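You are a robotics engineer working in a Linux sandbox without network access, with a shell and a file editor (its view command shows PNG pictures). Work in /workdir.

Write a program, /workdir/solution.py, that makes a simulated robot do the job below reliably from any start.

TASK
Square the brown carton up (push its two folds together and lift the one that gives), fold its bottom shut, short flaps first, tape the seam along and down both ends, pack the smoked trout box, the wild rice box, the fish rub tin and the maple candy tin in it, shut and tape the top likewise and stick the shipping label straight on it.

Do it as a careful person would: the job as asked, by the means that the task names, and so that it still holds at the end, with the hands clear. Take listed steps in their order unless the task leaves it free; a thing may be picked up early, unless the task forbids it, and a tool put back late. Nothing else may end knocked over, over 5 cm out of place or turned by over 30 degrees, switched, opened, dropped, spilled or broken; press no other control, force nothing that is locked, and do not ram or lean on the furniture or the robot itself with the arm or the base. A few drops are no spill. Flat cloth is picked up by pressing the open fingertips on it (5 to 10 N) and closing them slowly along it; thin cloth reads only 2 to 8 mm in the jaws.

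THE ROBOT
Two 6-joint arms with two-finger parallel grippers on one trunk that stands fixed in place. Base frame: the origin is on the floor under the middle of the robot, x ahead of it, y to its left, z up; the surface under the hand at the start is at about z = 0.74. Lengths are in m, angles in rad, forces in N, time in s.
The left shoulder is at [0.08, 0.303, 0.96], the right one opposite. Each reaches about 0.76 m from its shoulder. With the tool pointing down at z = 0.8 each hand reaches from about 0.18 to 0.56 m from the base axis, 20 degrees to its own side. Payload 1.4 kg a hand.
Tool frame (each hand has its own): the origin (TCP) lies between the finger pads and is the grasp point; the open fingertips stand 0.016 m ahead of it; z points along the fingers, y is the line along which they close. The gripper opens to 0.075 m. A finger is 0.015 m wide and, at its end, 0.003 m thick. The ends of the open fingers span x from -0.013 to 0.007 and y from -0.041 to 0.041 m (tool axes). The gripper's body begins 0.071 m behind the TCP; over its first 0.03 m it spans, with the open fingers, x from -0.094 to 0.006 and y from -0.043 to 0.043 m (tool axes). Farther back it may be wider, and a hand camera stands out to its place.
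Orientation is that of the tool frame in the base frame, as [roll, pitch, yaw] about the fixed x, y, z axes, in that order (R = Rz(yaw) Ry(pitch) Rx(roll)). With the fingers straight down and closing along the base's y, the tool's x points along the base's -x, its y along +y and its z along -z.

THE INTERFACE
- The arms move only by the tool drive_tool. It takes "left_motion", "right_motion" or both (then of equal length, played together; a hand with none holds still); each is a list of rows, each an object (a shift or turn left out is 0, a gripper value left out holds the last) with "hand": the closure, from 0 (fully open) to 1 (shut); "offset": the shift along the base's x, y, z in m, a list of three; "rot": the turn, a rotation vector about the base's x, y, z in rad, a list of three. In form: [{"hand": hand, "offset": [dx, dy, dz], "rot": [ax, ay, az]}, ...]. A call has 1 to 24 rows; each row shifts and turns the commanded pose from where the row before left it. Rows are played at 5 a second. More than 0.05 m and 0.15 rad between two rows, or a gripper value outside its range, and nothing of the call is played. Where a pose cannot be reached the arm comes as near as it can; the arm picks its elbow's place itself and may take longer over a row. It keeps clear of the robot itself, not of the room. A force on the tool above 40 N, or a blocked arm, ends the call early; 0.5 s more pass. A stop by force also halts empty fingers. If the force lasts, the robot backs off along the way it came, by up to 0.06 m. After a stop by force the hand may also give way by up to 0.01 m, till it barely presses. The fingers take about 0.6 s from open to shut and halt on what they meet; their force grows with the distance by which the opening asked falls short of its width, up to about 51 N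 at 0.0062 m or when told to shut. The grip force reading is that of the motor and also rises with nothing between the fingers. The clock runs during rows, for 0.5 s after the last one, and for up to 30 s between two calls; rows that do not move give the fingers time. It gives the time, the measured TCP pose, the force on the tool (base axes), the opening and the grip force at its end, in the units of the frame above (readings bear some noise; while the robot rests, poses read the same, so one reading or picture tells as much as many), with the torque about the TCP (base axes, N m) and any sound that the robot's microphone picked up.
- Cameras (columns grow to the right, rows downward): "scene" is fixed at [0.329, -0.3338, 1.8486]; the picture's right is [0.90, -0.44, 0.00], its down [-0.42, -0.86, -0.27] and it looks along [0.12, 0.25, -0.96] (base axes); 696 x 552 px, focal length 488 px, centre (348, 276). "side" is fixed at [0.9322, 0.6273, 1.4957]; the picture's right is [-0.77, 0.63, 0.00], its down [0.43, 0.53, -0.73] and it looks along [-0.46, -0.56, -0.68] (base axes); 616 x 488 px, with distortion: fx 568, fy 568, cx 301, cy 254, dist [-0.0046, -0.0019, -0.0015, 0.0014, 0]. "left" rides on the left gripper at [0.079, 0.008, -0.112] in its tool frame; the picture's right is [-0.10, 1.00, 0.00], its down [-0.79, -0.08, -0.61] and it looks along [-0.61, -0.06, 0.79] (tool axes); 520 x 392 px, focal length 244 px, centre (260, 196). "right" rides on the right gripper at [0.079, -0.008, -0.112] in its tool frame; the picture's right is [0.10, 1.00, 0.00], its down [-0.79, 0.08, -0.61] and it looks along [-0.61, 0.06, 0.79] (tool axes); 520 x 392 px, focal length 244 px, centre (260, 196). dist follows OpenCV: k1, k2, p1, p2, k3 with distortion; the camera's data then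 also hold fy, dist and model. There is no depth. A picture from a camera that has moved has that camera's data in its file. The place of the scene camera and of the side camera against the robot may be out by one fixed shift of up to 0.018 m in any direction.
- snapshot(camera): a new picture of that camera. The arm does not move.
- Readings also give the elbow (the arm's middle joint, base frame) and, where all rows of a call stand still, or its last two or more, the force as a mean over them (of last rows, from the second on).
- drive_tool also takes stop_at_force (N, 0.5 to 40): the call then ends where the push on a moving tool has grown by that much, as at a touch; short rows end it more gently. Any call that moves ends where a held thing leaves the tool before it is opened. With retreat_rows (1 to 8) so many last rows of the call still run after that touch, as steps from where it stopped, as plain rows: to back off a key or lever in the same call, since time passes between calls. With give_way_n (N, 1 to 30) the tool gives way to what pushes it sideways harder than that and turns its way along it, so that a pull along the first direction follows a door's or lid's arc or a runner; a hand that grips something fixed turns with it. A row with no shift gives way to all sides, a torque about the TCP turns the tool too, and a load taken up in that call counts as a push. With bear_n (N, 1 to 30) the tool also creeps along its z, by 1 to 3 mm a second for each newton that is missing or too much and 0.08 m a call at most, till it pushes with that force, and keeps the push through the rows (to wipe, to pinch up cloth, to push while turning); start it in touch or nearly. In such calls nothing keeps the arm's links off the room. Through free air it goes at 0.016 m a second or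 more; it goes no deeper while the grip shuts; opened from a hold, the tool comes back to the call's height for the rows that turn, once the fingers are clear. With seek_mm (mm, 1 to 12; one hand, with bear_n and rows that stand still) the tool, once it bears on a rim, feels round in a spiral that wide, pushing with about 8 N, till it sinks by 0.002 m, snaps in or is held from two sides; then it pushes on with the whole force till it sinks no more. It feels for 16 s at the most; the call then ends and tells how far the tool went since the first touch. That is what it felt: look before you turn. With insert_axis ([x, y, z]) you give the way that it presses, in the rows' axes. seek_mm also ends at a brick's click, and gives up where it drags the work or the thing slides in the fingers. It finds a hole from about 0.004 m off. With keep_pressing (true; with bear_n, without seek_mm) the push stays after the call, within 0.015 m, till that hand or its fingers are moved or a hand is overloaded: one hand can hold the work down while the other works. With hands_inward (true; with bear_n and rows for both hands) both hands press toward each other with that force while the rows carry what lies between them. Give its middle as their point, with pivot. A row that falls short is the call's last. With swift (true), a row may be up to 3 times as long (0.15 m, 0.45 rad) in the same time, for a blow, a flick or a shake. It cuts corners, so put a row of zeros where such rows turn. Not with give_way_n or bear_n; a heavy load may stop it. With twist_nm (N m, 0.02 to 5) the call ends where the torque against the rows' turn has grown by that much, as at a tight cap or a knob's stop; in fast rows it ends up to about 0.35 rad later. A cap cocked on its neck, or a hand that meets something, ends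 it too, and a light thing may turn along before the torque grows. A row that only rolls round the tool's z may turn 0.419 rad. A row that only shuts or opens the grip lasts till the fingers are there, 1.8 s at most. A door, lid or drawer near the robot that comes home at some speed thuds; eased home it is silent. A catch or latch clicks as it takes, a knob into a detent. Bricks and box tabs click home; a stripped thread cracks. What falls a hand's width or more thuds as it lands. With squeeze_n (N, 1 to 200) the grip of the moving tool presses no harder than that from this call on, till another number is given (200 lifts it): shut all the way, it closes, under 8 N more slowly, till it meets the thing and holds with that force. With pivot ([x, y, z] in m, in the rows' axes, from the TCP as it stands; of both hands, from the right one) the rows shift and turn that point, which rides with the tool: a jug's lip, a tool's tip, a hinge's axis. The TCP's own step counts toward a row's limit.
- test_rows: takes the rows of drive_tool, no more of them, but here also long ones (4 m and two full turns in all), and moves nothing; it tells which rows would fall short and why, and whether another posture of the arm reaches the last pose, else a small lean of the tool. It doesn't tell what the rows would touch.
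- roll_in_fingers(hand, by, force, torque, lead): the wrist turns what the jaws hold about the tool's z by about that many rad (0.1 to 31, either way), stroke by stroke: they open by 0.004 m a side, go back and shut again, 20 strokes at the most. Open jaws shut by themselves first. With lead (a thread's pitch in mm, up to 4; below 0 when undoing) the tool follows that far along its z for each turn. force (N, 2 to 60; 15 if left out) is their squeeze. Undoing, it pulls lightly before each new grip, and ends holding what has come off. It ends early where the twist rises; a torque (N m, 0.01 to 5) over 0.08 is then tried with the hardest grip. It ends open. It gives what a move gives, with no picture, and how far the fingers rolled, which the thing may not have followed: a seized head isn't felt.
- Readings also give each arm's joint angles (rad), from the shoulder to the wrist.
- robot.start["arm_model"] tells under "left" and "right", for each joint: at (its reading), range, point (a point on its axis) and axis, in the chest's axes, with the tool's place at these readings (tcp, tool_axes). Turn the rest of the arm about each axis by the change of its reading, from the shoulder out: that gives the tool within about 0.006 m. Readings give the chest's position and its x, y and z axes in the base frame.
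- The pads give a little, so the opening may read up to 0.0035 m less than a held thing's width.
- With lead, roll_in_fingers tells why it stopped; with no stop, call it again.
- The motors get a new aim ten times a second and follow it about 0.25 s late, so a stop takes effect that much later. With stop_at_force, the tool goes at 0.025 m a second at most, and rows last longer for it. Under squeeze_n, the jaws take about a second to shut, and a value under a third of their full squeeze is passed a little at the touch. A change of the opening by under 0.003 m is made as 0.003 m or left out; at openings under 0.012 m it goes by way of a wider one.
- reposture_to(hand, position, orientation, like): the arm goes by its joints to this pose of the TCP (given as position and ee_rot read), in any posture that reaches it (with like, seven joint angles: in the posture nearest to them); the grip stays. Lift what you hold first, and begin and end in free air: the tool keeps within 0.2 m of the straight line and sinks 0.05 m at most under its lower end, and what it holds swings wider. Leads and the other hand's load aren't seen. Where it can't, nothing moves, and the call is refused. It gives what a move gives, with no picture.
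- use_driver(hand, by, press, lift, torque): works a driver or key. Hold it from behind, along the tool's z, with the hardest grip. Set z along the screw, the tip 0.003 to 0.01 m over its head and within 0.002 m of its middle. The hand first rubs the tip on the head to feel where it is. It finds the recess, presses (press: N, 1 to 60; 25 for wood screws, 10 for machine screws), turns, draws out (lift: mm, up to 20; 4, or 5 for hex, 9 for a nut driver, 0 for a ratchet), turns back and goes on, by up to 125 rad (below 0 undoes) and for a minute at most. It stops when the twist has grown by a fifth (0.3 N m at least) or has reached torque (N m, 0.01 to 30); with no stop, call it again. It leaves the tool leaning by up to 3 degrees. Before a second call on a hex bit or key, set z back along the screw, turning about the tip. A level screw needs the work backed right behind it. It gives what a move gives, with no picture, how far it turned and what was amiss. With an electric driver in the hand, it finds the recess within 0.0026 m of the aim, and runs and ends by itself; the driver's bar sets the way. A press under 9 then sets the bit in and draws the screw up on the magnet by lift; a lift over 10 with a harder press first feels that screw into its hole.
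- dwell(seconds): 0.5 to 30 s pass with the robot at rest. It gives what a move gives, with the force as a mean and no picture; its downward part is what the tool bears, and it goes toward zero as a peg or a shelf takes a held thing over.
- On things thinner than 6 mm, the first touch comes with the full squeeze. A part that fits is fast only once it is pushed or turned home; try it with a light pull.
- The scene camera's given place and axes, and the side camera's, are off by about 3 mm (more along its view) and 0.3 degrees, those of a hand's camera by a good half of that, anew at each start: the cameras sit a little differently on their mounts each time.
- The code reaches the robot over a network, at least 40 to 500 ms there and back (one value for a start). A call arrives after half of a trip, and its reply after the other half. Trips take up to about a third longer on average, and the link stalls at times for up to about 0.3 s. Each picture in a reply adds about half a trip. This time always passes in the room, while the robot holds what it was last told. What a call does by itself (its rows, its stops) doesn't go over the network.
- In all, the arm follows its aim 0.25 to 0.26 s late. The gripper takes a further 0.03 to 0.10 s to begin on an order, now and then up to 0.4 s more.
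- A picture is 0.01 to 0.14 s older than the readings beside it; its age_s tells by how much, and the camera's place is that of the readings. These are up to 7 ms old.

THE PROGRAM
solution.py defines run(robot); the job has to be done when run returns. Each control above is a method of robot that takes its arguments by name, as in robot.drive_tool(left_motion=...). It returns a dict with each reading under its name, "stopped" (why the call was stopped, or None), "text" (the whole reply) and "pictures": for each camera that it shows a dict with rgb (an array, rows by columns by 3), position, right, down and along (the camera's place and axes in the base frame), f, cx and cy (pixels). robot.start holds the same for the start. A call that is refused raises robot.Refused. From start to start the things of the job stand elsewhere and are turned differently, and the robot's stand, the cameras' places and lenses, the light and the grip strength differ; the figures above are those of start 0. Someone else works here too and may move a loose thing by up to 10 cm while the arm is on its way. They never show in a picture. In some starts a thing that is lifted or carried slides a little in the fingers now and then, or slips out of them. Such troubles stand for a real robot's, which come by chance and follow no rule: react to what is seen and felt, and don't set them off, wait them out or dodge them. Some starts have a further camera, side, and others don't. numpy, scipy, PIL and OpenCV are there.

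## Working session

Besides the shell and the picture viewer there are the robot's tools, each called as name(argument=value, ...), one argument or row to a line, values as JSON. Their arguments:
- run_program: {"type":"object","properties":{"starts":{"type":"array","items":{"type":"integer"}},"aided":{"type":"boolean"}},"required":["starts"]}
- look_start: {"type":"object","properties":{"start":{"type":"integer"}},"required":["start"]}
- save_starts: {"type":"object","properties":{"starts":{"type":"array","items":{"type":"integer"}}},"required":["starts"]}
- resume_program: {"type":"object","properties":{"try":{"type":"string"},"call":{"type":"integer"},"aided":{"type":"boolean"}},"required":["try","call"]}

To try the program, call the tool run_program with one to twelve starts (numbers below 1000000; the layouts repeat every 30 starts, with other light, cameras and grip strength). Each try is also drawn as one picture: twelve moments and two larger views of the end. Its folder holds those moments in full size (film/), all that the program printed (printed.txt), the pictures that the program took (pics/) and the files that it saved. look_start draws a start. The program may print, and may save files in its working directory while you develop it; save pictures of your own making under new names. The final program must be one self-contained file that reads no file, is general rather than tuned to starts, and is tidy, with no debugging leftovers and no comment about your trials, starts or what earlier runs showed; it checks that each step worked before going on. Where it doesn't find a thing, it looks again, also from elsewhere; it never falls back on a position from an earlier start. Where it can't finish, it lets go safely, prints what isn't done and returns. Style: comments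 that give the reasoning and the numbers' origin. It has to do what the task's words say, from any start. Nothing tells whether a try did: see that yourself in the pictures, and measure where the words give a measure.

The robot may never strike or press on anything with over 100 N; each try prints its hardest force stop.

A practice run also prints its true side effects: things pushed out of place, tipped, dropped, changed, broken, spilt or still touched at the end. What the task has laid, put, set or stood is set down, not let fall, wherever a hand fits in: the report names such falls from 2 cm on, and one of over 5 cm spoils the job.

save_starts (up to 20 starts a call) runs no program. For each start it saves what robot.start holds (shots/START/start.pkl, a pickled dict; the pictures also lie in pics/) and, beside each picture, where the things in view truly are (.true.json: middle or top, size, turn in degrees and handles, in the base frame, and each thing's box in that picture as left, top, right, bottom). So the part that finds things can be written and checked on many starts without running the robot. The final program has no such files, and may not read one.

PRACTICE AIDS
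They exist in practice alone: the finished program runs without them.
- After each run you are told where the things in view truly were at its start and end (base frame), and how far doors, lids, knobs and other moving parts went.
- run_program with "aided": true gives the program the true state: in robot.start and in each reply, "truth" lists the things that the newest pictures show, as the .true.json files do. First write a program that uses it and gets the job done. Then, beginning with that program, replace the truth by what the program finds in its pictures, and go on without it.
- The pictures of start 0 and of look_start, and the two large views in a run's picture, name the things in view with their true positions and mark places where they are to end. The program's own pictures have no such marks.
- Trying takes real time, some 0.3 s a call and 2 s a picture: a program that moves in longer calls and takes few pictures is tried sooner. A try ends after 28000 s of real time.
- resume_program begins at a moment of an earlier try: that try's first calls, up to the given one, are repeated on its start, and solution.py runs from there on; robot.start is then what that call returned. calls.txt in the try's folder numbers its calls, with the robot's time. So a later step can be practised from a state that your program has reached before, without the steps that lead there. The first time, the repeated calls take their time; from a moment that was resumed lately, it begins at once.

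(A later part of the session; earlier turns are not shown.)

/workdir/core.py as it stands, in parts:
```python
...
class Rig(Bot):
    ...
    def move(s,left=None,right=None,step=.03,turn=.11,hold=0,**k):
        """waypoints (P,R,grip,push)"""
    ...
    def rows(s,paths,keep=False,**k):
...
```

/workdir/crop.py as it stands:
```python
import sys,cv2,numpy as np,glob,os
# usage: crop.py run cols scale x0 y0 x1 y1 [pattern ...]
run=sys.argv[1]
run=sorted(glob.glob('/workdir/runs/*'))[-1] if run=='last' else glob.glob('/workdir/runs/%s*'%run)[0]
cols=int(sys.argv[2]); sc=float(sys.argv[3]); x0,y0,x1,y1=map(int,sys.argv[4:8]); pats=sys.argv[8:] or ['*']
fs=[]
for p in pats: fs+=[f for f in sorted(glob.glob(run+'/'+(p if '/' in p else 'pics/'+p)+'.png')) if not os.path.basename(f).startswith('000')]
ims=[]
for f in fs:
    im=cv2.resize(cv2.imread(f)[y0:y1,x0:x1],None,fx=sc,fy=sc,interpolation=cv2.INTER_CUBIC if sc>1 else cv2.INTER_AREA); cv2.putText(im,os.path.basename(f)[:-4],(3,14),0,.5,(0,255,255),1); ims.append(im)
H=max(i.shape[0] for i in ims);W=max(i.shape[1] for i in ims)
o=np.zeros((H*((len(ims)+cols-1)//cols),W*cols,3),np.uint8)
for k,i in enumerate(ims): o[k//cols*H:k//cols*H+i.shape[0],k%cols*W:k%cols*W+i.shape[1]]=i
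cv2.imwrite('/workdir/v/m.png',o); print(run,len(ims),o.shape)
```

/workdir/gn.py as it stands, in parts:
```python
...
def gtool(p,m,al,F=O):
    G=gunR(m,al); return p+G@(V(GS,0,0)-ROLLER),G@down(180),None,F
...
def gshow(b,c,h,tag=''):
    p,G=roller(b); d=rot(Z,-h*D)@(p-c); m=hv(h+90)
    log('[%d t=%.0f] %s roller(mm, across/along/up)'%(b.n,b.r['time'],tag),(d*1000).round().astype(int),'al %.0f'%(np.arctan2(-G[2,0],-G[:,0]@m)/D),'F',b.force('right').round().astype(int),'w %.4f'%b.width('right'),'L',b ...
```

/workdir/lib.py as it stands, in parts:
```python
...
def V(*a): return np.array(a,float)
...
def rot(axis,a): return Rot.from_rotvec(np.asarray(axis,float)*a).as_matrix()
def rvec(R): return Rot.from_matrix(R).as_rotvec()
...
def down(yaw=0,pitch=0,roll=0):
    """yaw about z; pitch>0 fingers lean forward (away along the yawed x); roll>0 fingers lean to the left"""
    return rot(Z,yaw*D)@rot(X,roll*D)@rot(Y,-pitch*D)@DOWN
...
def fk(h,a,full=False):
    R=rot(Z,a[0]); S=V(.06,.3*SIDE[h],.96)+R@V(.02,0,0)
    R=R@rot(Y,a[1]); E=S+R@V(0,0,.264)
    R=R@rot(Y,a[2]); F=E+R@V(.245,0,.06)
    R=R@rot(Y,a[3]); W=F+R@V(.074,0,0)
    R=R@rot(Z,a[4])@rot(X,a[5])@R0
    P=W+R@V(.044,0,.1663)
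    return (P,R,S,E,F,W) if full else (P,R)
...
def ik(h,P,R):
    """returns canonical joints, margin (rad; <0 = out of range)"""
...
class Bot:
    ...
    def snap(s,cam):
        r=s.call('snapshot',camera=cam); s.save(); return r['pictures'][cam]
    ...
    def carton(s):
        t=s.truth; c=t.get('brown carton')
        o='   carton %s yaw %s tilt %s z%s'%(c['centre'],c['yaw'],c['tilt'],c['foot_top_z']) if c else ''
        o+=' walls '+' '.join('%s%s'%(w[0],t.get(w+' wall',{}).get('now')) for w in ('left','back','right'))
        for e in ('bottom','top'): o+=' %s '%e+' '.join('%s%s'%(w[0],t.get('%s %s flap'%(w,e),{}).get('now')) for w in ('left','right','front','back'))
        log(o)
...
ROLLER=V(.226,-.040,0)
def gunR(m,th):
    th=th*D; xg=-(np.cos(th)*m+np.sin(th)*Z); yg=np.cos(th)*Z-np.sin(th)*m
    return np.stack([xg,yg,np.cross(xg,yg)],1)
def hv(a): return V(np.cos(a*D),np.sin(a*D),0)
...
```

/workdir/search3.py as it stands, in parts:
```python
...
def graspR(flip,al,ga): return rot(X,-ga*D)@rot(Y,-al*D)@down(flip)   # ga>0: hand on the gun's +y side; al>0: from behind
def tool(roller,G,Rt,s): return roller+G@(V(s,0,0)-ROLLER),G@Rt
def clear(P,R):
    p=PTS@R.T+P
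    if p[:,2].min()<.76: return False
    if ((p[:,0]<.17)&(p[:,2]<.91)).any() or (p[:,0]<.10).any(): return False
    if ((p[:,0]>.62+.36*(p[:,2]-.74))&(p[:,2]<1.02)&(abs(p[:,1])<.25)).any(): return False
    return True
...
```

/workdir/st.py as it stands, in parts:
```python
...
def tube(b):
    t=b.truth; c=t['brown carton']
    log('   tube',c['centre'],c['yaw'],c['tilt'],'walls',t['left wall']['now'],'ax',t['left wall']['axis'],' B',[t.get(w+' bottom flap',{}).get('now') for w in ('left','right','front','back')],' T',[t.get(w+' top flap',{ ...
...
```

resume_program(
  try="050_start0",
  call=142,
  aided=true,
)

```text
start 0: the program ran to its end; ended at 270 s after 14 calls; force stops 0; side effects: post gun is still touched; picture: runs/051_start0/film.png
truly, at the start (base frame, m): brown carton middle [0.484, 0.089, 0.742], turned -100.0 degrees; smoked trout box middle [0.32, 0.256, 0.754], turned 103.0 degrees; brown carton inside top [0.441, 0.097, 0.823], turned -100.0 degrees; wild rice box middle [0.38, 0.427, 0.758], turned 137.0 degrees; fish rub tin middle [0.491, 0.428, 0.759], turned 173.0 degrees; maple candy tin middle [0.535, 0.306, 0.759], turned -6.0 degrees; shipping label middle [0.385, -0.496, 0.815], turned -65.0 degrees; brown carton back bottom flap middle [0.366, -0.052, 0.751], turned to 0.0 degrees (shut 90.0, open 0.0); brown carton back wall middle [0.456, -0.068, 0.751], turned to 178.0 degrees (shut 90.0, open 0.0); brown carton front bottom flap middle [0.395, 0.105, 0.742], turned to 0.0 degrees (shut 90.0, open 0.0); brown carton left bottom flap middle [0.404, 0.134, 0.748], turned to 0.0 degrees (shut 90.0, open 0.0); brown carton left wall middle [0.49, 0.119, 0.748], turned to 2.0 degrees (shut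 90.0, open 0.0); brown carton back top flap middle [0.546, -0.084, 0.751], turned to 0.0 degrees (shut 90.0, open 0.0); brown carton front top flap middle [0.574, 0.073, 0.742], turned to 0.0 degrees (shut 90.0, open 0.0); brown carton left top flap middle [0.576, 0.104, 0.748], turned to 0.0 degrees (shut 90.0, open 0.0); blue tape gun middle [0.51, -0.295, 0.769], turned -8.0 degrees
truly, at the end (base frame, m): brown carton middle [0.376, -0.061, 0.871], turned -79.0 degrees; smoked trout box middle [0.32, 0.256, 0.754], turned 103.0 degrees; brown carton inside top [0.456, -0.046, 0.916], turned -79.0 degrees; wild rice box middle [0.38, 0.427, 0.758], turned 137.0 degrees; fish rub tin middle [0.491, 0.428, 0.759], turned 173.0 degrees; maple candy tin middle [0.535, 0.306, 0.759], turned -6.0 degrees; shipping label middle [0.385, -0.496, 0.815], turned -65.0 degrees; blue tape gun middle [0.413, 0.198, 0.963], turned -81.0 degrees; brown carton left wall middle [0.435, 0.065, 0.871], turned to 90.1 degrees (shut 90.0, open 0.0); brown carton left bottom flap middle [0.443, 0.025, 0.915], turned to 94.8 degrees (shut 90.0, open 0.0); brown carton left top flap middle [0.435, 0.064, 0.784], turned to -0.0 degrees (shut 90.0, open 0.0); brown carton back bottom flap middle [0.497, -0.037, 0.922], turned to 90.3 degrees (shut 90.0, open 0.0); brown carton front bottom flap middle [0.416, -0.053, 0.922], turned to 90.6 degrees (shut 90.0, open 0.0); brown carton back wall middle [0.537, -0.029, 0.871], turned to 89.9 degrees (shut 90.0, open 0.0); brown carton back top flap middle [0.536, -0.029, 0.78], turned to 0.9 degrees (shut 90.0, open 0.0); brown carton front top flap middle [0.377, -0.061, 0.78], turned to 1.2 degrees (shut 90.0, open 0.0)
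truly, parts that move: brown carton back bottom flap turns from 90 (shut) to 0 (open) degrees: 0 at the start, 0 to 90.5 on the way, 90.3 at the end; brown carton back wall turns from 90 (shut) to 0 (open) degrees: 178 at the start, 89.8 to 178 on the way, 89.9 at the end; brown carton front bottom flap turns from 90 (shut) to 0 (open) degrees: 0 at the start, 0 to 90.6 on the way, 90.6 at the end; brown carton left bottom flap turns from 90 (shut) to 0 (open) degrees: 0 at the start, 0 to 95.3 on the way, 94.8 at the end; brown carton left wall turns from 90 (shut) to 0 (open) degrees: 2 at the start, 2 to 90.2 on the way, 90.1 at the end; brown carton back top flap turns from 90 (shut) to 0 (open) degrees: 0 at the start, 0 to 0.9 on the way, 0.9 at the end; brown carton front top flap turns from 90 (shut) to 0 (open) degrees: 0 at the start, 0 to 1.3 on the way, 1.2 at the end; brown carton left top flap turns from 90 (shut) to 0 (open) degrees: 0 at the start, 0 to 0 on the way, -0 at the end
```

```bash
cd /workdir && ./l; python3 crop.py last 4 1.5 150 40 470 360 '*side'
```

```text
/workdir/runs/051_start0
[143 t=245] (-0.01, 0.012) roller(mm, across/along/up) [  3 -10  12] al 80 F [2 3 2] w 0.0217 L [0.433 0.013 0.929] ## [0.376, -0.061, 0.871] -79.0 90 walls 90.1   B [95.3, 95.8, 90.6, 90.5] ## [0.376, -0.061, 0.871] -79.0 90 walls 90.1   B [95.3, 95.8, 90.6, 90.4]
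  >> ['heard: rip']
[147 t=256] (0.03, 0.012) roller(mm, across/along/up) [ 2 32 10] al 66 F [-2 -4 -1] w 0.0217 L [0.363 0.419 0.98 ] ## [0.376, -0.061, 0.871] -79.0 90 walls 90.1   B [95.3, 95.8, 90.6, 90.4]
  >> ['heard: rip, rip']
[148 t=258] (0.07, 0.012) roller(mm, across/along/up) [ 0 75  7] al 51 F [-3 -6  0] w 0.0217 L [0.363 0.419 0.98 ] ## [0.376, -0.061, 0.871] -79.0 90 walls 90.1   B [95.3, 95.8, 90.6, 90.4]
[149 t=260] (0.1, 0.012) roller(mm, across/along/up) [  0 107   6] al 42 F [-2 -9 -2] w 0.0217 L [0.363 0.419 0.98 ] ## [0.376, -0.061, 0.871] -79.0 90 walls 90.1   B [95.2, 95.8, 90.6, 90.4]
[151 t=263] (0.115, 0.009) roller(mm, across/along/up) [  0 117   4] al 32 F [ -3 -11  -3] w 0.0217 L [0.363 0.419 0.98 ] ## [0.376, -0.061, 0.871] -79.0 90 walls 90.1   B [95.1, 95.7, 90.6, 90.4]
[152 t=265] (0.124, -0.003) roller(mm, across/along/up) [ -5 111   1] al 14 F [ -3 -12  -2] w 0.0217 L [0.363 0.419 0.98 ] ## [0.376, -0.061, 0.871] -79.0 90 walls 90.1   B [95.0, 95.5, 90.6, 90.3]
[153 t=267] (0.124, -0.025) roller(mm, across/along/up) [ -5 109  -2] al 2 F [ 2  6 -2] w 0.0217 L [0.364 0.419 0.98 ] ## [0.376, -0.061, 0.871] -79.0 90 walls 90.1   B [94.9, 95.5, 90.6, 90.3]
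  >> ['heard: rip']
[155 t=269] (0.124, -0.05) roller(mm, across/along/up) [ -6 109  -6] al -6 F [-1 -5  4] w 0.0217 L [0.364 0.419 0.98 ] ## [0.376, -0.061, 0.871] -79.0 90 walls 90.1   B [94.8, 95.5, 90.6, 90.3]
/workdir/runs/051_start0 5 (960, 1920, 3)
```

View /workdir/v/m.png

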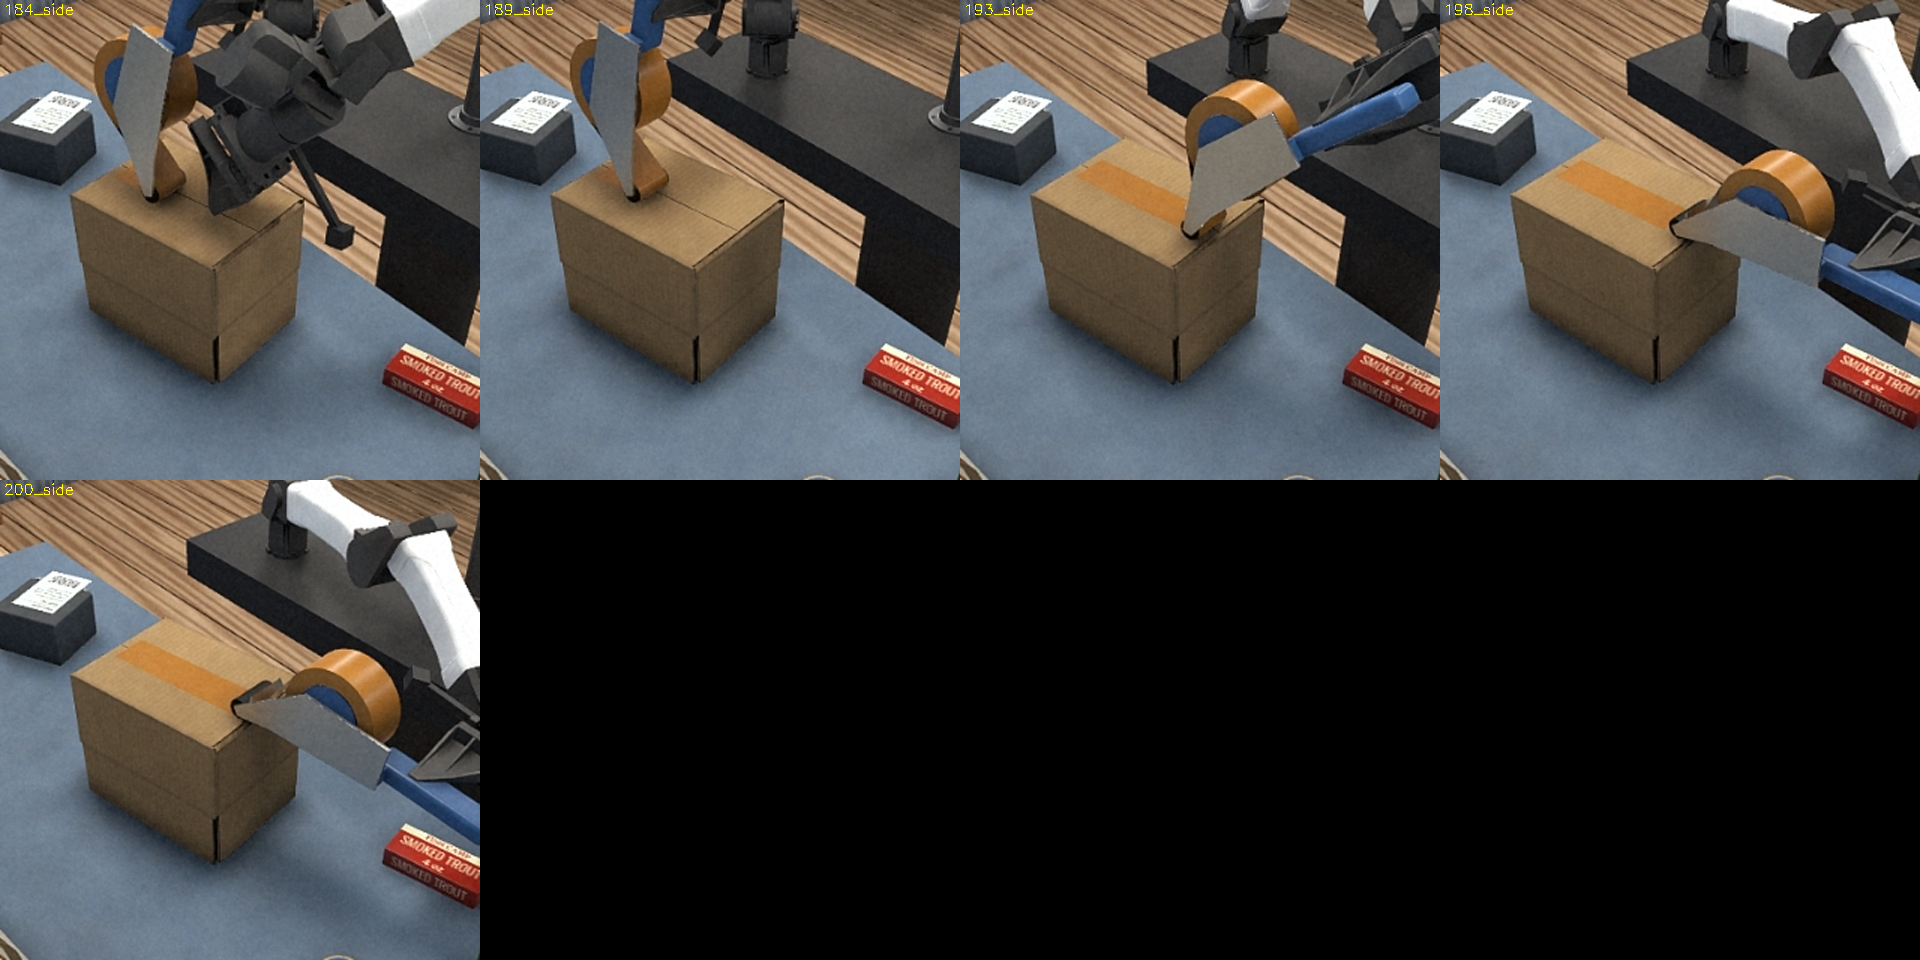

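```bash
cd /workdir && cat > solution.py <<'E'
import sys; sys.path.insert(0,'/workdir')
from gn import *
def run(robot):
  try:
    b=Rig(robot,'/workdir/runs/051_start0/state_150.pkl')
    c,h=V(.457,-.045,.924),11; m=hv(h+90)
    def go(s,z,al,Fm,Fz):
        b.move(right=[gtool(c+m*s+Z*z,m,al,m*Fm+Z*Fz)],step=.012,turn=.06); gshow(b,c,h,(s,z)); tube(b)
    go(.12,.008,25,.5,-2); go(.135,0,10,.5,-1); go(.135,-.02,0,0,-1); b.snap('side'); go(.128,-.03,-5,-.5,-1); go(.128,-.05,-8,-.5,-1); b.snap('side')
    go(.128,-.055,10,-.5,-1); go(.128,-.055,25,-.5,-1); b.snap('side');go(.13,-.06,40,-.5,-1);  b.snap('side')
    go(.17,-.06,40,0,0);  b.snap('side')
  except Exception:
    import traceback; log(traceback.format_exc()[-300:])
E
```

```text
(no output)
```

resume_program(
  try="051_start0",
  call=150,
  aided=true,
)

```text
start 0: the program ran to its end; ended at 280 s after 14 calls; force stops 0; side effects: post gun is still touched; picture: runs/052_start0/film.png
truly, at the start (base frame, m): brown carton middle [0.484, 0.089, 0.742], turned -100.0 degrees; smoked trout box middle [0.32, 0.256, 0.754], turned 103.0 degrees; brown carton inside top [0.441, 0.097, 0.823], turned -100.0 degrees; wild rice box middle [0.38, 0.427, 0.758], turned 137.0 degrees; fish rub tin middle [0.491, 0.428, 0.759], turned 173.0 degrees; maple candy tin middle [0.535, 0.306, 0.759], turned -6.0 degrees; shipping label middle [0.385, -0.496, 0.815], turned -65.0 degrees; brown carton back bottom flap middle [0.366, -0.052, 0.751], turned to 0.0 degrees (shut 90.0, open 0.0); brown carton back wall middle [0.456, -0.068, 0.751], turned to 178.0 degrees (shut 90.0, open 0.0); brown carton front bottom flap middle [0.395, 0.105, 0.742], turned to 0.0 degrees (shut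 90.0, open 0.0); brown carton left bottom flap middle [0.404, 0.134, 0.748], turned to 0.0 degrees (shut 90.0, open 0.0); brown carton left wall middle [0.49, 0.119, 0.748], turned to 2.0 degrees (shut 90.0, open 0.0); brown carton back top flap middle [0.546, -0.084, 0.751], turned to 0.0 degrees (shut 90.0, open 0.0); brown carton front top flap middle [0.574, 0.073, 0.742], turned to 0.0 degrees (shut 90.0, open 0.0); brown carton left top flap middle [0.576, 0.104, 0.748], turned to 0.0 degrees (shut 90.0, open 0.0); blue tape gun middle [0.51, -0.295, 0.769], turned -8.0 degrees
truly, at the end (base frame, m): brown carton middle [0.379, -0.077, 0.871], turned -78.0 degrees; smoked trout box middle [0.32, 0.256, 0.754], turned 103.0 degrees; brown carton inside top [0.459, -0.06, 0.916], turned -78.0 degrees; wild rice box middle [0.38, 0.427, 0.758], turned 137.0 degrees; fish rub tin middle [0.491, 0.428, 0.759], turned 173.0 degrees; maple candy tin middle [0.535, 0.306, 0.759], turned -6.0 degrees; shipping label middle [0.385, -0.496, 0.815], turned -65.0 degrees; blue tape gun middle [0.412, 0.185, 0.995], turned -76.0 degrees; brown carton left wall middle [0.437, 0.049, 0.871], turned to 90.1 degrees (shut 90.0, open 0.0); brown carton left bottom flap middle [0.445, 0.01, 0.915], turned to 94.1 degrees (shut 90.0, open 0.0); brown carton left top flap middle [0.437, 0.049, 0.784], turned to -0.0 degrees (shut 90.0, open 0.0); brown carton front bottom flap middle [0.419, -0.069, 0.922], turned to 90.5 degrees (shut 90.0, open 0.0); brown carton back bottom flap middle [0.499, -0.052, 0.922], turned to 90.3 degrees (shut 90.0, open 0.0); brown carton back wall middle [0.539, -0.044, 0.871], turned to 89.9 degrees (shut 90.0, open 0.0); brown carton right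 bottom flap middle [0.473, -0.13, 0.915], turned to 94.6 degrees (shut 90.0, open 0.0); brown carton front top flap middle [0.38, -0.077, 0.78], turned to 1.2 degrees (shut 90.0, open 0.0)
truly, parts that move: brown carton back bottom flap turns from 90 (shut) to 0 (open) degrees: 0 at the start, 0 to 90.5 on the way, 90.3 at the end; brown carton back wall turns from 90 (shut) to 0 (open) degrees: 178 at the start, 89.9 to 178 on the way, 89.9 at the end; brown carton front bottom flap turns from 90 (shut) to 0 (open) degrees: 0 at the start, 0 to 90.6 on the way, 90.5 at the end; brown carton left bottom flap turns from 90 (shut) to 0 (open) degrees: 0 at the start, 0 to 95.3 on the way, 94.1 at the end; brown carton left wall turns from 90 (shut) to 0 (open) degrees: 2 at the start, 2 to 90.1 on the way, 90.1 at the end; brown carton back top flap turns from 90 (shut) to 0 (open) degrees: 0 at the start, 0 to 0.9 on the way, 0.9 at the end; brown carton front top flap turns from 90 (shut) to 0 (open) degrees: 0 at the start, 0 to 1.3 on the way, 1.2 at the end; brown carton left top flap turns from 90 (shut) to 0 (open) degrees: 0 at the start, 0 to 0 on the way, -0 at the end
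```

```bash
cd /workdir && ./l; python3 crop.py last 3 2.2 190 80 450 310 '*side'
```

```text
/workdir/runs/052_start0
[151 t=263] (0.12, 0.008) roller(mm, across/along/up) [  1 130  -1] al 28 F [-2 -7 -3] w 0.0217 L [0.363 0.419 0.98 ] ## [0.376, -0.061, 0.871] -79.0 90 walls 90.1   B [95.1, 95.6, 90.6, 90.4]
[152 t=265] (0.135, 0) roller(mm, across/along/up) [  0 140 -11] al 14 F [ -3 -12  -1] w 0.0217 L [0.363 0.419 0.98 ] ## [0.376, -0.061, 0.871] -79.0 90 walls 90.1   B [94.8, 95.6, 90.6, 90.3]
  !! ik right -0.275087624589871
[153 t=267] (0.135, -0.02) roller(mm, across/along/up) [ -4 133 -30] al 4 F [ 0 -1 -2] w 0.0217 L [0.363 0.419 0.98 ] ## [0.377, -0.065, 0.871] -79.0 90 walls 90.1   B [94.7, 95.6, 90.6, 90.3]
  !! ik right -0.268345264893471
[155 t=269] (0.128, -0.03) roller(mm, across/along/up) [ -2 126 -39] al -1 F [-2 -8 -1] w 0.0217 L [0.363 0.419 0.98 ] ## [0.377, -0.069, 0.871] -78.0 90 walls 90.1   B [94.6, 95.6, 90.6, 90.3]
  !! ik right -0.2947372978285674
  >> ['the right forearm leant on something, up to 4 N']
[156 t=270] (0.128, -0.05) roller(mm, across/along/up) [ -2 122 -46] al -3 F [ 0 -3  0] w 0.0217 L [0.363 0.419 0.98 ] ## [0.378, -0.075, 0.871] -78.0 90 walls 90.1   B [94.4, 95.6, 90.6, 90.3]
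  !! ik right -0.2679517800358888
[158 t=273] (0.128, -0.055) roller(mm, across/along/up) [  1 127 -73] al 12 F [ 3 14 -8] w 0.0217 L [0.363 0.419 0.98 ] ## [0.379, -0.077, 0.871] -78.0 90 walls 90.1   B [94.1, 95.6, 90.5, 90.3]
[159 t=275] (0.128, -0.055) roller(mm, across/along/up) [ -1 130 -70] al 27 F [ 2  7 -6] w 0.0217 L [0.364 0.419 0.981] ## [0.379, -0.077, 0.871] -78.0 90 walls 90.1   B [94.1, 95.6, 90.5, 90.3]
[161 t=277] (0.13, -0.06) roller(mm, across/along/up) [  1 131 -72] al 41 F [ 3  9 -6] w 0.0217 L [0.364 0.419 0.981] ## [0.379, -0.077, 0.871] -78.0 90 walls 90.1   B [94.1, 94.6, 90.5, 90.3]
  >> ['heard: snap']
[163 t=279] (0.17, -0.06) roller(mm, across/along/up) [  0 175 -62] al 43 F [-3 -9 -3] w 0.0217 L [0.364 0.419 0.981] ## [0.379, -0.077, 0.871] -78.0 90 walls 90.1   B [94.1, 94.6, 90.5, 90.3]
/workdir/runs/052_start0 6 (1012, 1716, 3)
```

View /workdir/v/m.png

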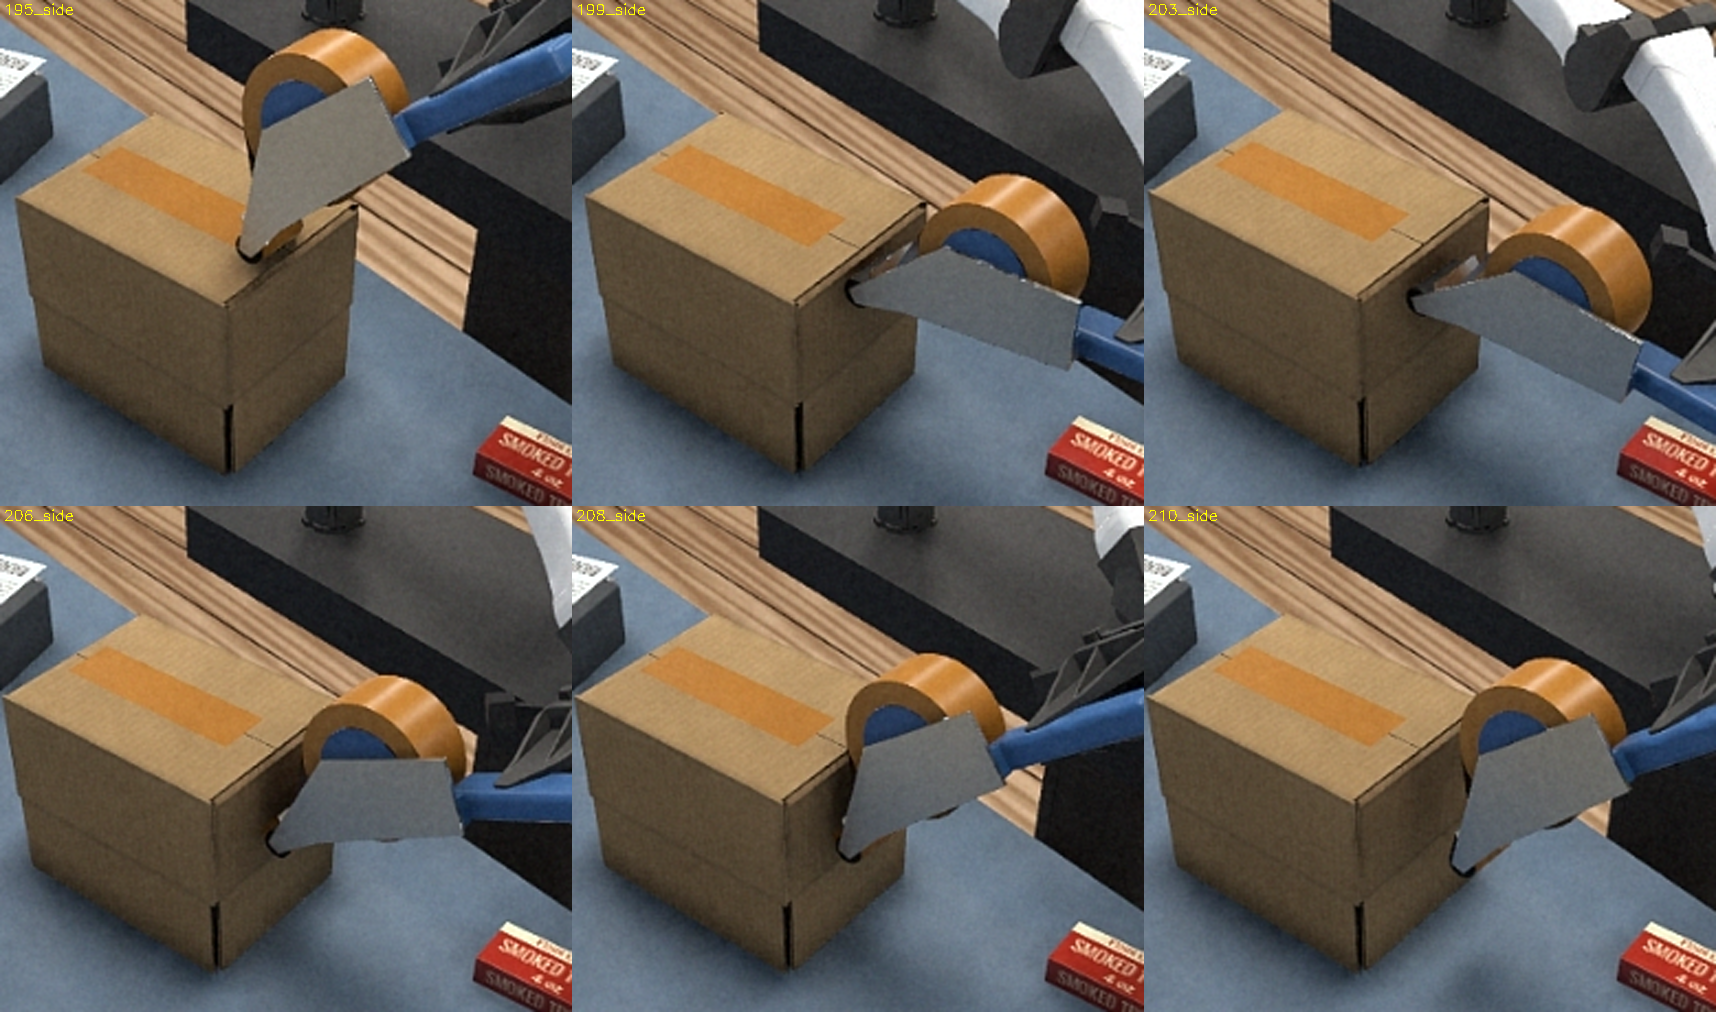

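```bash
cd /workdir
cat > cap.py <<'E'
from lib import *
def links(h,P,R):
    a,m=ik(h,P,R); P,R,S,E,F,W=fk(h,a,True)
    Ra=rot(Z,a[0])@rot(Y,a[1]+a[2]); E2=E+Ra@V(.06,0,.06)
    t=lambda *v:P+R@V(*v)
    return m,[(V(S[0],S[1],.88),S),(S,E),(E,E2),(E2,F),(F,W),(W,t(-.044,0,-.08)),(t(-.07,0,-.085),t(-.02,0,-.085)),(t(-.03,0,-.06),t(-.005,0,-.02))],t(.09,0,-.115)
T=np.linspace(0,1,7)[:,None]
def pts(L): return np.concatenate([a+(b-a)*T for a,b in L])
def gap(A,B):
    d=np.linalg.norm(A[:,None]-B[None],axis=2); i,j=np.unravel_index(d.argmin(),d.shape); return d[i,j],i//7,j//7
E
cat > /tmp/a.py <<'E'
from search3 import *
from cap import *
def holder(c,h):
    out=[]
    for s,ac in ((.08,.06),(.03,.06),(-.03,.06),(.03,0),(-.03,0),(-.08,0),(-.03,-.05),(.08,-.06)):
        p=c+hv(h+90)*s+hv(h)*ac
        for dr in (-120,-90,-60,-30,0,30):
          for pitch in (15,30,45):
            for yw in (-90,0,90):
                R=down(dr,pitch)@rot(Z,yw*D); P=p-R@V(0,0,.016); m,L,cam=links('left',P,R)
                if m>.1 and cam[2]>c[2]+.02: out.append(((s,ac,dr,pitch,yw),pts(L),cam))
    return out
for be in (0,20):
  Rt=graspR(180,be,0)
  for psi in (105,120,135):
    m=hv(psi)
    for cx,cy in ((.44,-.02),(.44,-.1),(.48,-.02),(.48,-.1)):
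      o=''
      for top in (.924,.845):
        c=V(cx,cy,top); Hs=holder(c,psi-90); best=(0,)
        for al in (10,20,30,40):
            p=c+m*.124-Z*.05; G=gunR(m,al); P,R=tool(p,G,Rt,.03); mg,L,cam=links('right',P,R)
            if mg<.05 or not clear(P,R): continue
            A=pts(L); roll=p+G@(V(.121,.019,0)-ROLLER); hd=pts([(p+G@(V(-.065,0,0)-ROLLER),p+G@(V(.065,0,0)-ROLLER))])
            for k,B,cm in Hs:
                if np.linalg.norm(B-roll,axis=1).min()<.11 or gap(hd,B)[0]<.08 or np.linalg.norm(cm-roll)<.085: continue
                g=gap(A,B)
                if g[0]>best[0]: best=(round(float(g[0]),3),int(g[1]),int(g[2]),al,k)
        o+='  '+str(best)
      print(be,psi,cx,cy,o)
E
time ./py /tmp/a.py
```

```text
0 105 0.44 -0.02   (0.127, 4, 1, 40, (0.08, -0.06, 0, 30, 0))  (0.133, 4, 0, 30, (0.08, -0.06, -30, 30, 0))
0 105 0.44 -0.1   (0.144, 4, 0, 10, (0.08, -0.06, -60, 45, 0))  (0.155, 4, 1, 20, (0.08, 0.06, 0, 45, 0))
0 105 0.48 -0.02   (0.15, 4, 0, 10, (0.08, -0.06, 0, 45, 0))  (0.159, 4, 0, 20, (0.08, -0.06, -30, 15, 90))
0 105 0.48 -0.1   (0.162, 3, 3, 10, (0.08, -0.06, -60, 45, 0))  (0.177, 4, 0, 10, (0.08, 0.06, -30, 30, 90))
0 120 0.44 -0.02   (0.123, 4, 1, 30, (0.08, -0.06, 0, 45, 0))  (0.135, 6, 1, 40, (0.03, 0, 0, 45, 0))
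0 120 0.44 -0.1   (0.139, 6, 1, 30, (0.08, -0.06, -30, 30, 0))  (0.146, 6, 1, 40, (0.03, 0, 0, 45, 0))
0 120 0.48 -0.02   (0.135, 4, 1, 30, (0.08, -0.06, -30, 30, 0))  (0.152, 4, 1, 30, (0.08, -0.06, -30, 30, 0))
0 120 0.48 -0.1   (0.162, 2, 3, 10, (0.08, -0.06, -60, 30, 90))  (0.168, 6, 1, 30, (0.03, 0, -60, 30, 90))
0 135 0.44 -0.02   (0,)  (0,)
0 135 0.44 -0.1   (0,)  (0,)
0 135 0.48 -0.02   (0.146, 6, 1, 40, (0.03, 0.06, -60, 45, 0))  (0.162, 7, 4, 40, (0.03, 0.06, -60, 45, 0))
0 135 0.48 -0.1   (0.181, 6, 1, 30, (0.08, 0.06, -90, 45, 0))  (0.188, 6, 1, 40, (0.03, 0.06, -90, 45, 0))
20 105 0.44 -0.02   (0,)  (0,)
20 105 0.44 -0.1   (0.126, 4, 1, 10, (0.08, -0.06, -60, 30, 90))  (0.135, 4, 1, 20, (0.08, -0.06, -60, 30, 0))
20 105 0.48 -0.02   (0,)  (0,)
20 105 0.48 -0.1   (0.156, 4, 1, 10, (0.08, -0.06, -60, 45, 0))  (0.166, 4, 0, 10, (0.08, -0.06, -60, 15, 90))
20 120 0.44 -0.02   (0.083, 4, 1, 40, (-0.03, -0.05, -60, 45, 90))  (0.09, 4, 1, 40, (-0.03, -0.05, -60, 45, 90))
20 120 0.44 -0.1   (0.095, 4, 3, 40, (-0.03, -0.05, -60, 45, 90))  (0.12, 4, 1, 40, (0.03, 0.06, 0, 45, 0))
20 120 0.48 -0.02   (0.101, 4, 1, 30, (0.08, -0.06, 0, 45, 0))  (0.109, 4, 1, 30, (0.08, -0.06, -30, 30, 0))
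20 120 0.48 -0.1   (0.128, 4, 1, 10, (0.08, -0.06, -60, 45, 90))  (0.141, 4, 1, 30, (0.08, -0.06, -30, 30, 0))
20 135 0.44 -0.02   (0,)  (0,)
20 135 0.44 -0.1   (0,)  (0,)
20 135 0.48 -0.02   (0.117, 6, 1, 40, (0.03, 0.06, -60, 45, 0))  (0.133, 6, 1, 40, (0.03, 0.06, -60, 45, 0))
20 135 0.48 -0.1   (0.146, 6, 2, 40, (0.03, 0.06, -60, 45, 0))  (0.16, 7, 3, 40, (0.03, 0.06, -60, 45, 0))
real	0m6.572s
user	0m6.355s
sys	0m0.128s
```

```bash
cd /workdir && grep -h "other arm" -r runs/*/log.txt | sort | uniq -c | head; cat > solution.py <<'E'
import sys; sys.path.insert(0,'/workdir')
from gn import *
from cap import *
def test(b,L,Rr):
    a={}
    for h,W in (('left',L),('right',Rr)):
        P0,Q0=b.cmd[h]; rows=[]
        for P,R in W:
            rows.append({'offset':(P-P0).tolist(),'rot':rvec(R@Q0.T).tolist()}); P0,Q0=P,R
        a[h+'_motion']=rows
    return b.robot.test_rows(**a)
def run(robot):
  try:
    b=Rig(robot)
    park=(V(.36,.45,1.05),down(20,30))
    for cx,cy,psi,al,top in ((.48,-.1,105,20,.924),(.46,-.04,105,20,.924),(.44,-.02,105,30,.924)):
        c=V(cx,cy,top); m=hv(psi); h=psi-90
        G=gtool(c+m*.124-Z*.05,m,al)[:2]; G0=gtool(c+Z*.012,m,80)[:2]
        R=down(-40,40); P=c+m*.06+hv(h)*.0-R@V(0,0,.016)
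        up=(P+V(-.05,.1,.2),down(-20,60))
        r=test(b,[park,park,up,(P,R)],[G0,G,G,G])
        log(gap(pts(links('left',P,R)[1]),pts(links('right',*G)[1])),gap(pts(links('left',*up)[1]),pts(links('right',*G)[1])),{k:v for k,v in r.items() if k!='pictures'})
  except Exception:
    import traceback; log(traceback.format_exc()[-300:])
E
```

```text
      1   >> ['right hand out of reach, approached as far as the arm can: row 2 (row 2: the arm would meet the other arm; short by 0.007 m and 0.105 rad)']
      1   >> ['stopped in row 2 (left hand): the arm was blocked (arm near the other arm); the commanded pose is now the measured one']
      1   STOP stopped in row 2 (left hand): the arm was blocked (arm near the other arm); the commanded pose is now the measured one
```

run_program(
  starts=[0],
  aided=true,
)

```text
start 0: the program ran to its end; ended at 1 s after 3 calls; force stops 0; side effects: none; picture: runs/053_start0/film.png
truly, at the start (base frame, m): brown carton middle [0.484, 0.089, 0.742], turned -100.0 degrees; smoked trout box middle [0.32, 0.256, 0.754], turned 103.0 degrees; brown carton inside top [0.441, 0.097, 0.823], turned -100.0 degrees; wild rice box middle [0.38, 0.427, 0.758], turned 137.0 degrees; fish rub tin middle [0.491, 0.428, 0.759], turned 173.0 degrees; maple candy tin middle [0.535, 0.306, 0.759], turned -6.0 degrees; shipping label middle [0.385, -0.496, 0.815], turned -65.0 degrees; brown carton back bottom flap middle [0.366, -0.052, 0.751], turned to 0.0 degrees (shut 90.0, open 0.0); brown carton back wall middle [0.456, -0.068, 0.751], turned to 178.0 degrees (shut 90.0, open 0.0); brown carton front bottom flap middle [0.395, 0.105, 0.742], turned to 0.0 degrees (shut 90.0, open 0.0); brown carton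 left bottom flap middle [0.404, 0.134, 0.748], turned to 0.0 degrees (shut 90.0, open 0.0); brown carton left wall middle [0.49, 0.119, 0.748], turned to 2.0 degrees (shut 90.0, open 0.0); brown carton back top flap middle [0.546, -0.084, 0.751], turned to 0.0 degrees (shut 90.0, open 0.0); brown carton front top flap middle [0.574, 0.073, 0.742], turned to 0.0 degrees (shut 90.0, open 0.0); brown carton left top flap middle [0.576, 0.104, 0.748], turned to 0.0 degrees (shut 90.0, open 0.0); blue tape gun middle [0.51, -0.295, 0.769], turned -8.0 degrees
truly, at the end (base frame, m): brown carton middle [0.484, 0.089, 0.742], turned -100.0 degrees; smoked trout box middle [0.32, 0.256, 0.754], turned 103.0 degrees; brown carton inside top [0.441, 0.097, 0.823], turned -100.0 degrees; wild rice box middle [0.38, 0.427, 0.758], turned 137.0 degrees; fish rub tin middle [0.491, 0.428, 0.759], turned 173.0 degrees; maple candy tin middle [0.535, 0.306, 0.759], turned -6.0 degrees; shipping label middle [0.385, -0.496, 0.815], turned -65.0 degrees; brown carton back bottom flap middle [0.366, -0.052, 0.751], turned to 0.0 degrees (shut 90.0, open 0.0); brown carton back wall middle [0.456, -0.068, 0.751], turned to 178.0 degrees (shut 90.0, open 0.0); brown carton front bottom flap middle [0.395, 0.105, 0.742], turned to 0.0 degrees (shut 90.0, open 0.0); brown carton left bottom flap middle [0.404, 0.134, 0.748], turned to 0.0 degrees (shut 90.0, open 0.0); brown carton left wall middle [0.49, 0.119, 0.748], turned to 2.0 degrees (shut 90.0, open 0.0); brown carton back top flap middle [0.546, -0.084, 0.751], turned to 0.0 degrees (shut 90.0, open 0.0); brown carton front top flap middle [0.574, 0.073, 0.742], turned to 0.0 degrees (shut 90.0, open 0.0); brown carton left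 top flap middle [0.576, 0.104, 0.748], turned to 0.0 degrees (shut 90.0, open 0.0); blue tape gun middle [0.51, -0.295, 0.769], turned -8.0 degrees
truly, parts that move: brown carton back bottom flap turns from 90 (shut) to 0 (open) degrees: 0 at the start, 0 to 0 on the way, 0 at the end; brown carton back wall turns from 90 (shut) to 0 (open) degrees: 178 at the start, 178 to 178 on the way, 178 at the end; brown carton front bottom flap turns from 90 (shut) to 0 (open) degrees: 0 at the start, 0 to 0 on the way, 0 at the end; brown carton left bottom flap turns from 90 (shut) to 0 (open) degrees: 0 at the start, 0 to 0 on the way, 0 at the end; brown carton left wall turns from 90 (shut) to 0 (open) degrees: 2 at the start, 2 to 2 on the way, 2 at the end; brown carton back top flap turns from 90 (shut) to 0 (open) degrees: 0 at the start, 0 to 0 on the way, 0 at the end; brown carton front top flap turns from 90 (shut) to 0 (open) degrees: 0 at the start, 0 to 0 on the way, 0 at the end; brown carton left top flap turns from 90 (shut) to 0 (open) degrees: 0 at the start, 0 to 0 on the way, 0 at the end
```

```bash
cd /workdir && ./last 1200
```

```text
/workdir/runs/053_start0
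(np.float64(0.149188408310317), np.int64(1), np.int64(4)) (np.float64(0.1923791908593965), np.int64(0), np.int64(4)) {'stopped': None, 'text': 'every row is in reach', 'every row is in reach': '', 'truth': [{'name': 'brown carton', 'centre': [0.484, 0.089, 0.742], 'size': [0.22, 0.101, 0.004], 'yaw': -100.0, 'tilt': 0, 'foot_top_z': [0.74, 0.743]}, {'name': 'smoked trout box', 'centre': [0.32, 0.256, 0.754], 'size': [0.12, 0.052, 0.028], 'yaw': 103.0, 'tilt': 0, 'foot_top_z': [0.74, 0.768]}, {'name': 'brown carton inside', 'top': [0.441, 0.097, 0.823], 'size': [0.208, 0.148], 'yaw': -100.0}, {'name': 'wild rice box', 'centre': [0.38, 0.427, 0.758], 'size': [0.1, 0.05, 0.036], 'yaw': 137.0, 'tilt': 0, 'foot_top_z': [0.74, 0.776]}, {'name': 'fish rub tin', 'centre': [0.491, 0.428, 0.759], 'size': [0.053, 0.053, 0.039], 'yaw': 173.0, 'tilt': 0, 'foot_top_z': [0.74, 0.779]}, {'name': 'maple candy tin', 'centre': [0.535, 0.306, 0.759], 'size': [0.053, 0.053, 0.039], 'yaw': -6.0, 'tilt': 0, 'foot_top_z': [0.74, 0.779]}, {'name': 'shipping label', 'centre': [0.385, -0.496, 0.815], 'size': [0.076, 0.114, 0.0], 'yaw': -65.0, 'tilt': 0, 'foot_top_z': [0.814, 0.816]}, {'name': 'brown carton b
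(np.float64(0.12832910564282718), np.int64(1), np.int64(4)) (np.float64(0.14765737240089397), np.int64(0), np.int64(4)) {'stopped': None, 'text': 'every row is in reach', 'every row is in reach': '', 'truth': [{'name': 'brown carton', 'centre': [0.484, 0.089, 0.742], 'size': [0.22, 0.101, 0.004], 'yaw': -100.0, 'tilt': 0, 'foot_top_z': [0.74, 0.743]}, {'name': 'smoked trout box', 'centre': [0.32, 0.256, 0.754], 'size': [0.12, 0.052, 0.028], 'yaw': 103.0, 'tilt': 0, 'foot_top_z': [0.74, 0.768]}, {'name': 'brown carton inside', 'top': [0.441, 0.097, 0.823], 'size': [0.208, 0.148], 'yaw': -100.0}, {'name': 'wild rice box', 'centre': [0.38, 0.427, 0.758], 'size': [0.1, 0.05, 0.036], 'yaw': 137.0, 'tilt': 0, 'foot_top_z': [0.74, 0.776]}, {'name': 'fish rub tin', 'centre': [0.491, 0.428, 0.759], 'size': [0.053, 0.053, 0.039], 'yaw': 173.0, 'tilt': 0, 'foot_top_z': [0.74, 0.779]}, {'name': 'maple candy tin', 'centre': [0.535, 0.306, 0.759], 'size': [0.053, 0.053, 0.039], 'yaw': -6.0, 'tilt': 0, 'foot_top_z': [0.74, 0.779]}, {'name': 'shipping label', 'centre': [0.385, -0.496, 0.815], 'size': [0.076, 0.114, 0.0], 'yaw': -65.0, 'tilt': 0, 'foot_top_z': [0.814, 0.816]}, {'name': 'brown carto
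(np.float64(0.11544663175193748), np.int64(1), np.int64(4)) (np.float64(0.1487498795466083), np.int64(0), np.int64(4)) {'stopped': None, 'text': 'left hand would fall short: row 3, 4 (row 3: the arm would meet the other arm; short by 0.115 m and 0.314 rad; another posture of the arm reaches the last pose)', 'left hand would fall short': 'row 3, 4 (row 3: the arm would meet the other arm; short by 0.115 m and 0.314 rad; another posture of the arm reaches the last pose)', 'truth': [{'name': 'brown carton', 'centre': [0.484, 0.089, 0.742], 'size': [0.22, 0.101, 0.004], 'yaw': -100.0, 'tilt': 0, 'foot_top_z': [0.74, 0.743]}, {'name': 'smoked trout box', 'centre': [0.32, 0.256, 0.754], 'size': [0.12, 0.052, 0.028], 'yaw': 103.0, 'tilt': 0, 'foot_top_z': [0.74, 0.768]}, {'name': 'brown carton inside', 'top': [0.441, 0.097, 0.823], 'size': [0.208, 0.148], 'yaw': -100.0}, {'name': 'wild rice box', 'centre': [0.38, 0.427, 0.758], 'size': [0.1, 0.05, 0.036], 'yaw': 137.0, 'tilt': 0, 'foot_top_z': [0.74, 0.776]}, {'name': 'fish rub tin', 'centre': [0.491, 0.428, 0.759], 'size': [0.053, 0.053, 0.039], 'yaw': 173.0, 'tilt': 0, 'foot_top_z': [0.74, 0.779]}, {'name': 'maple candy tin', 'centre': 
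```

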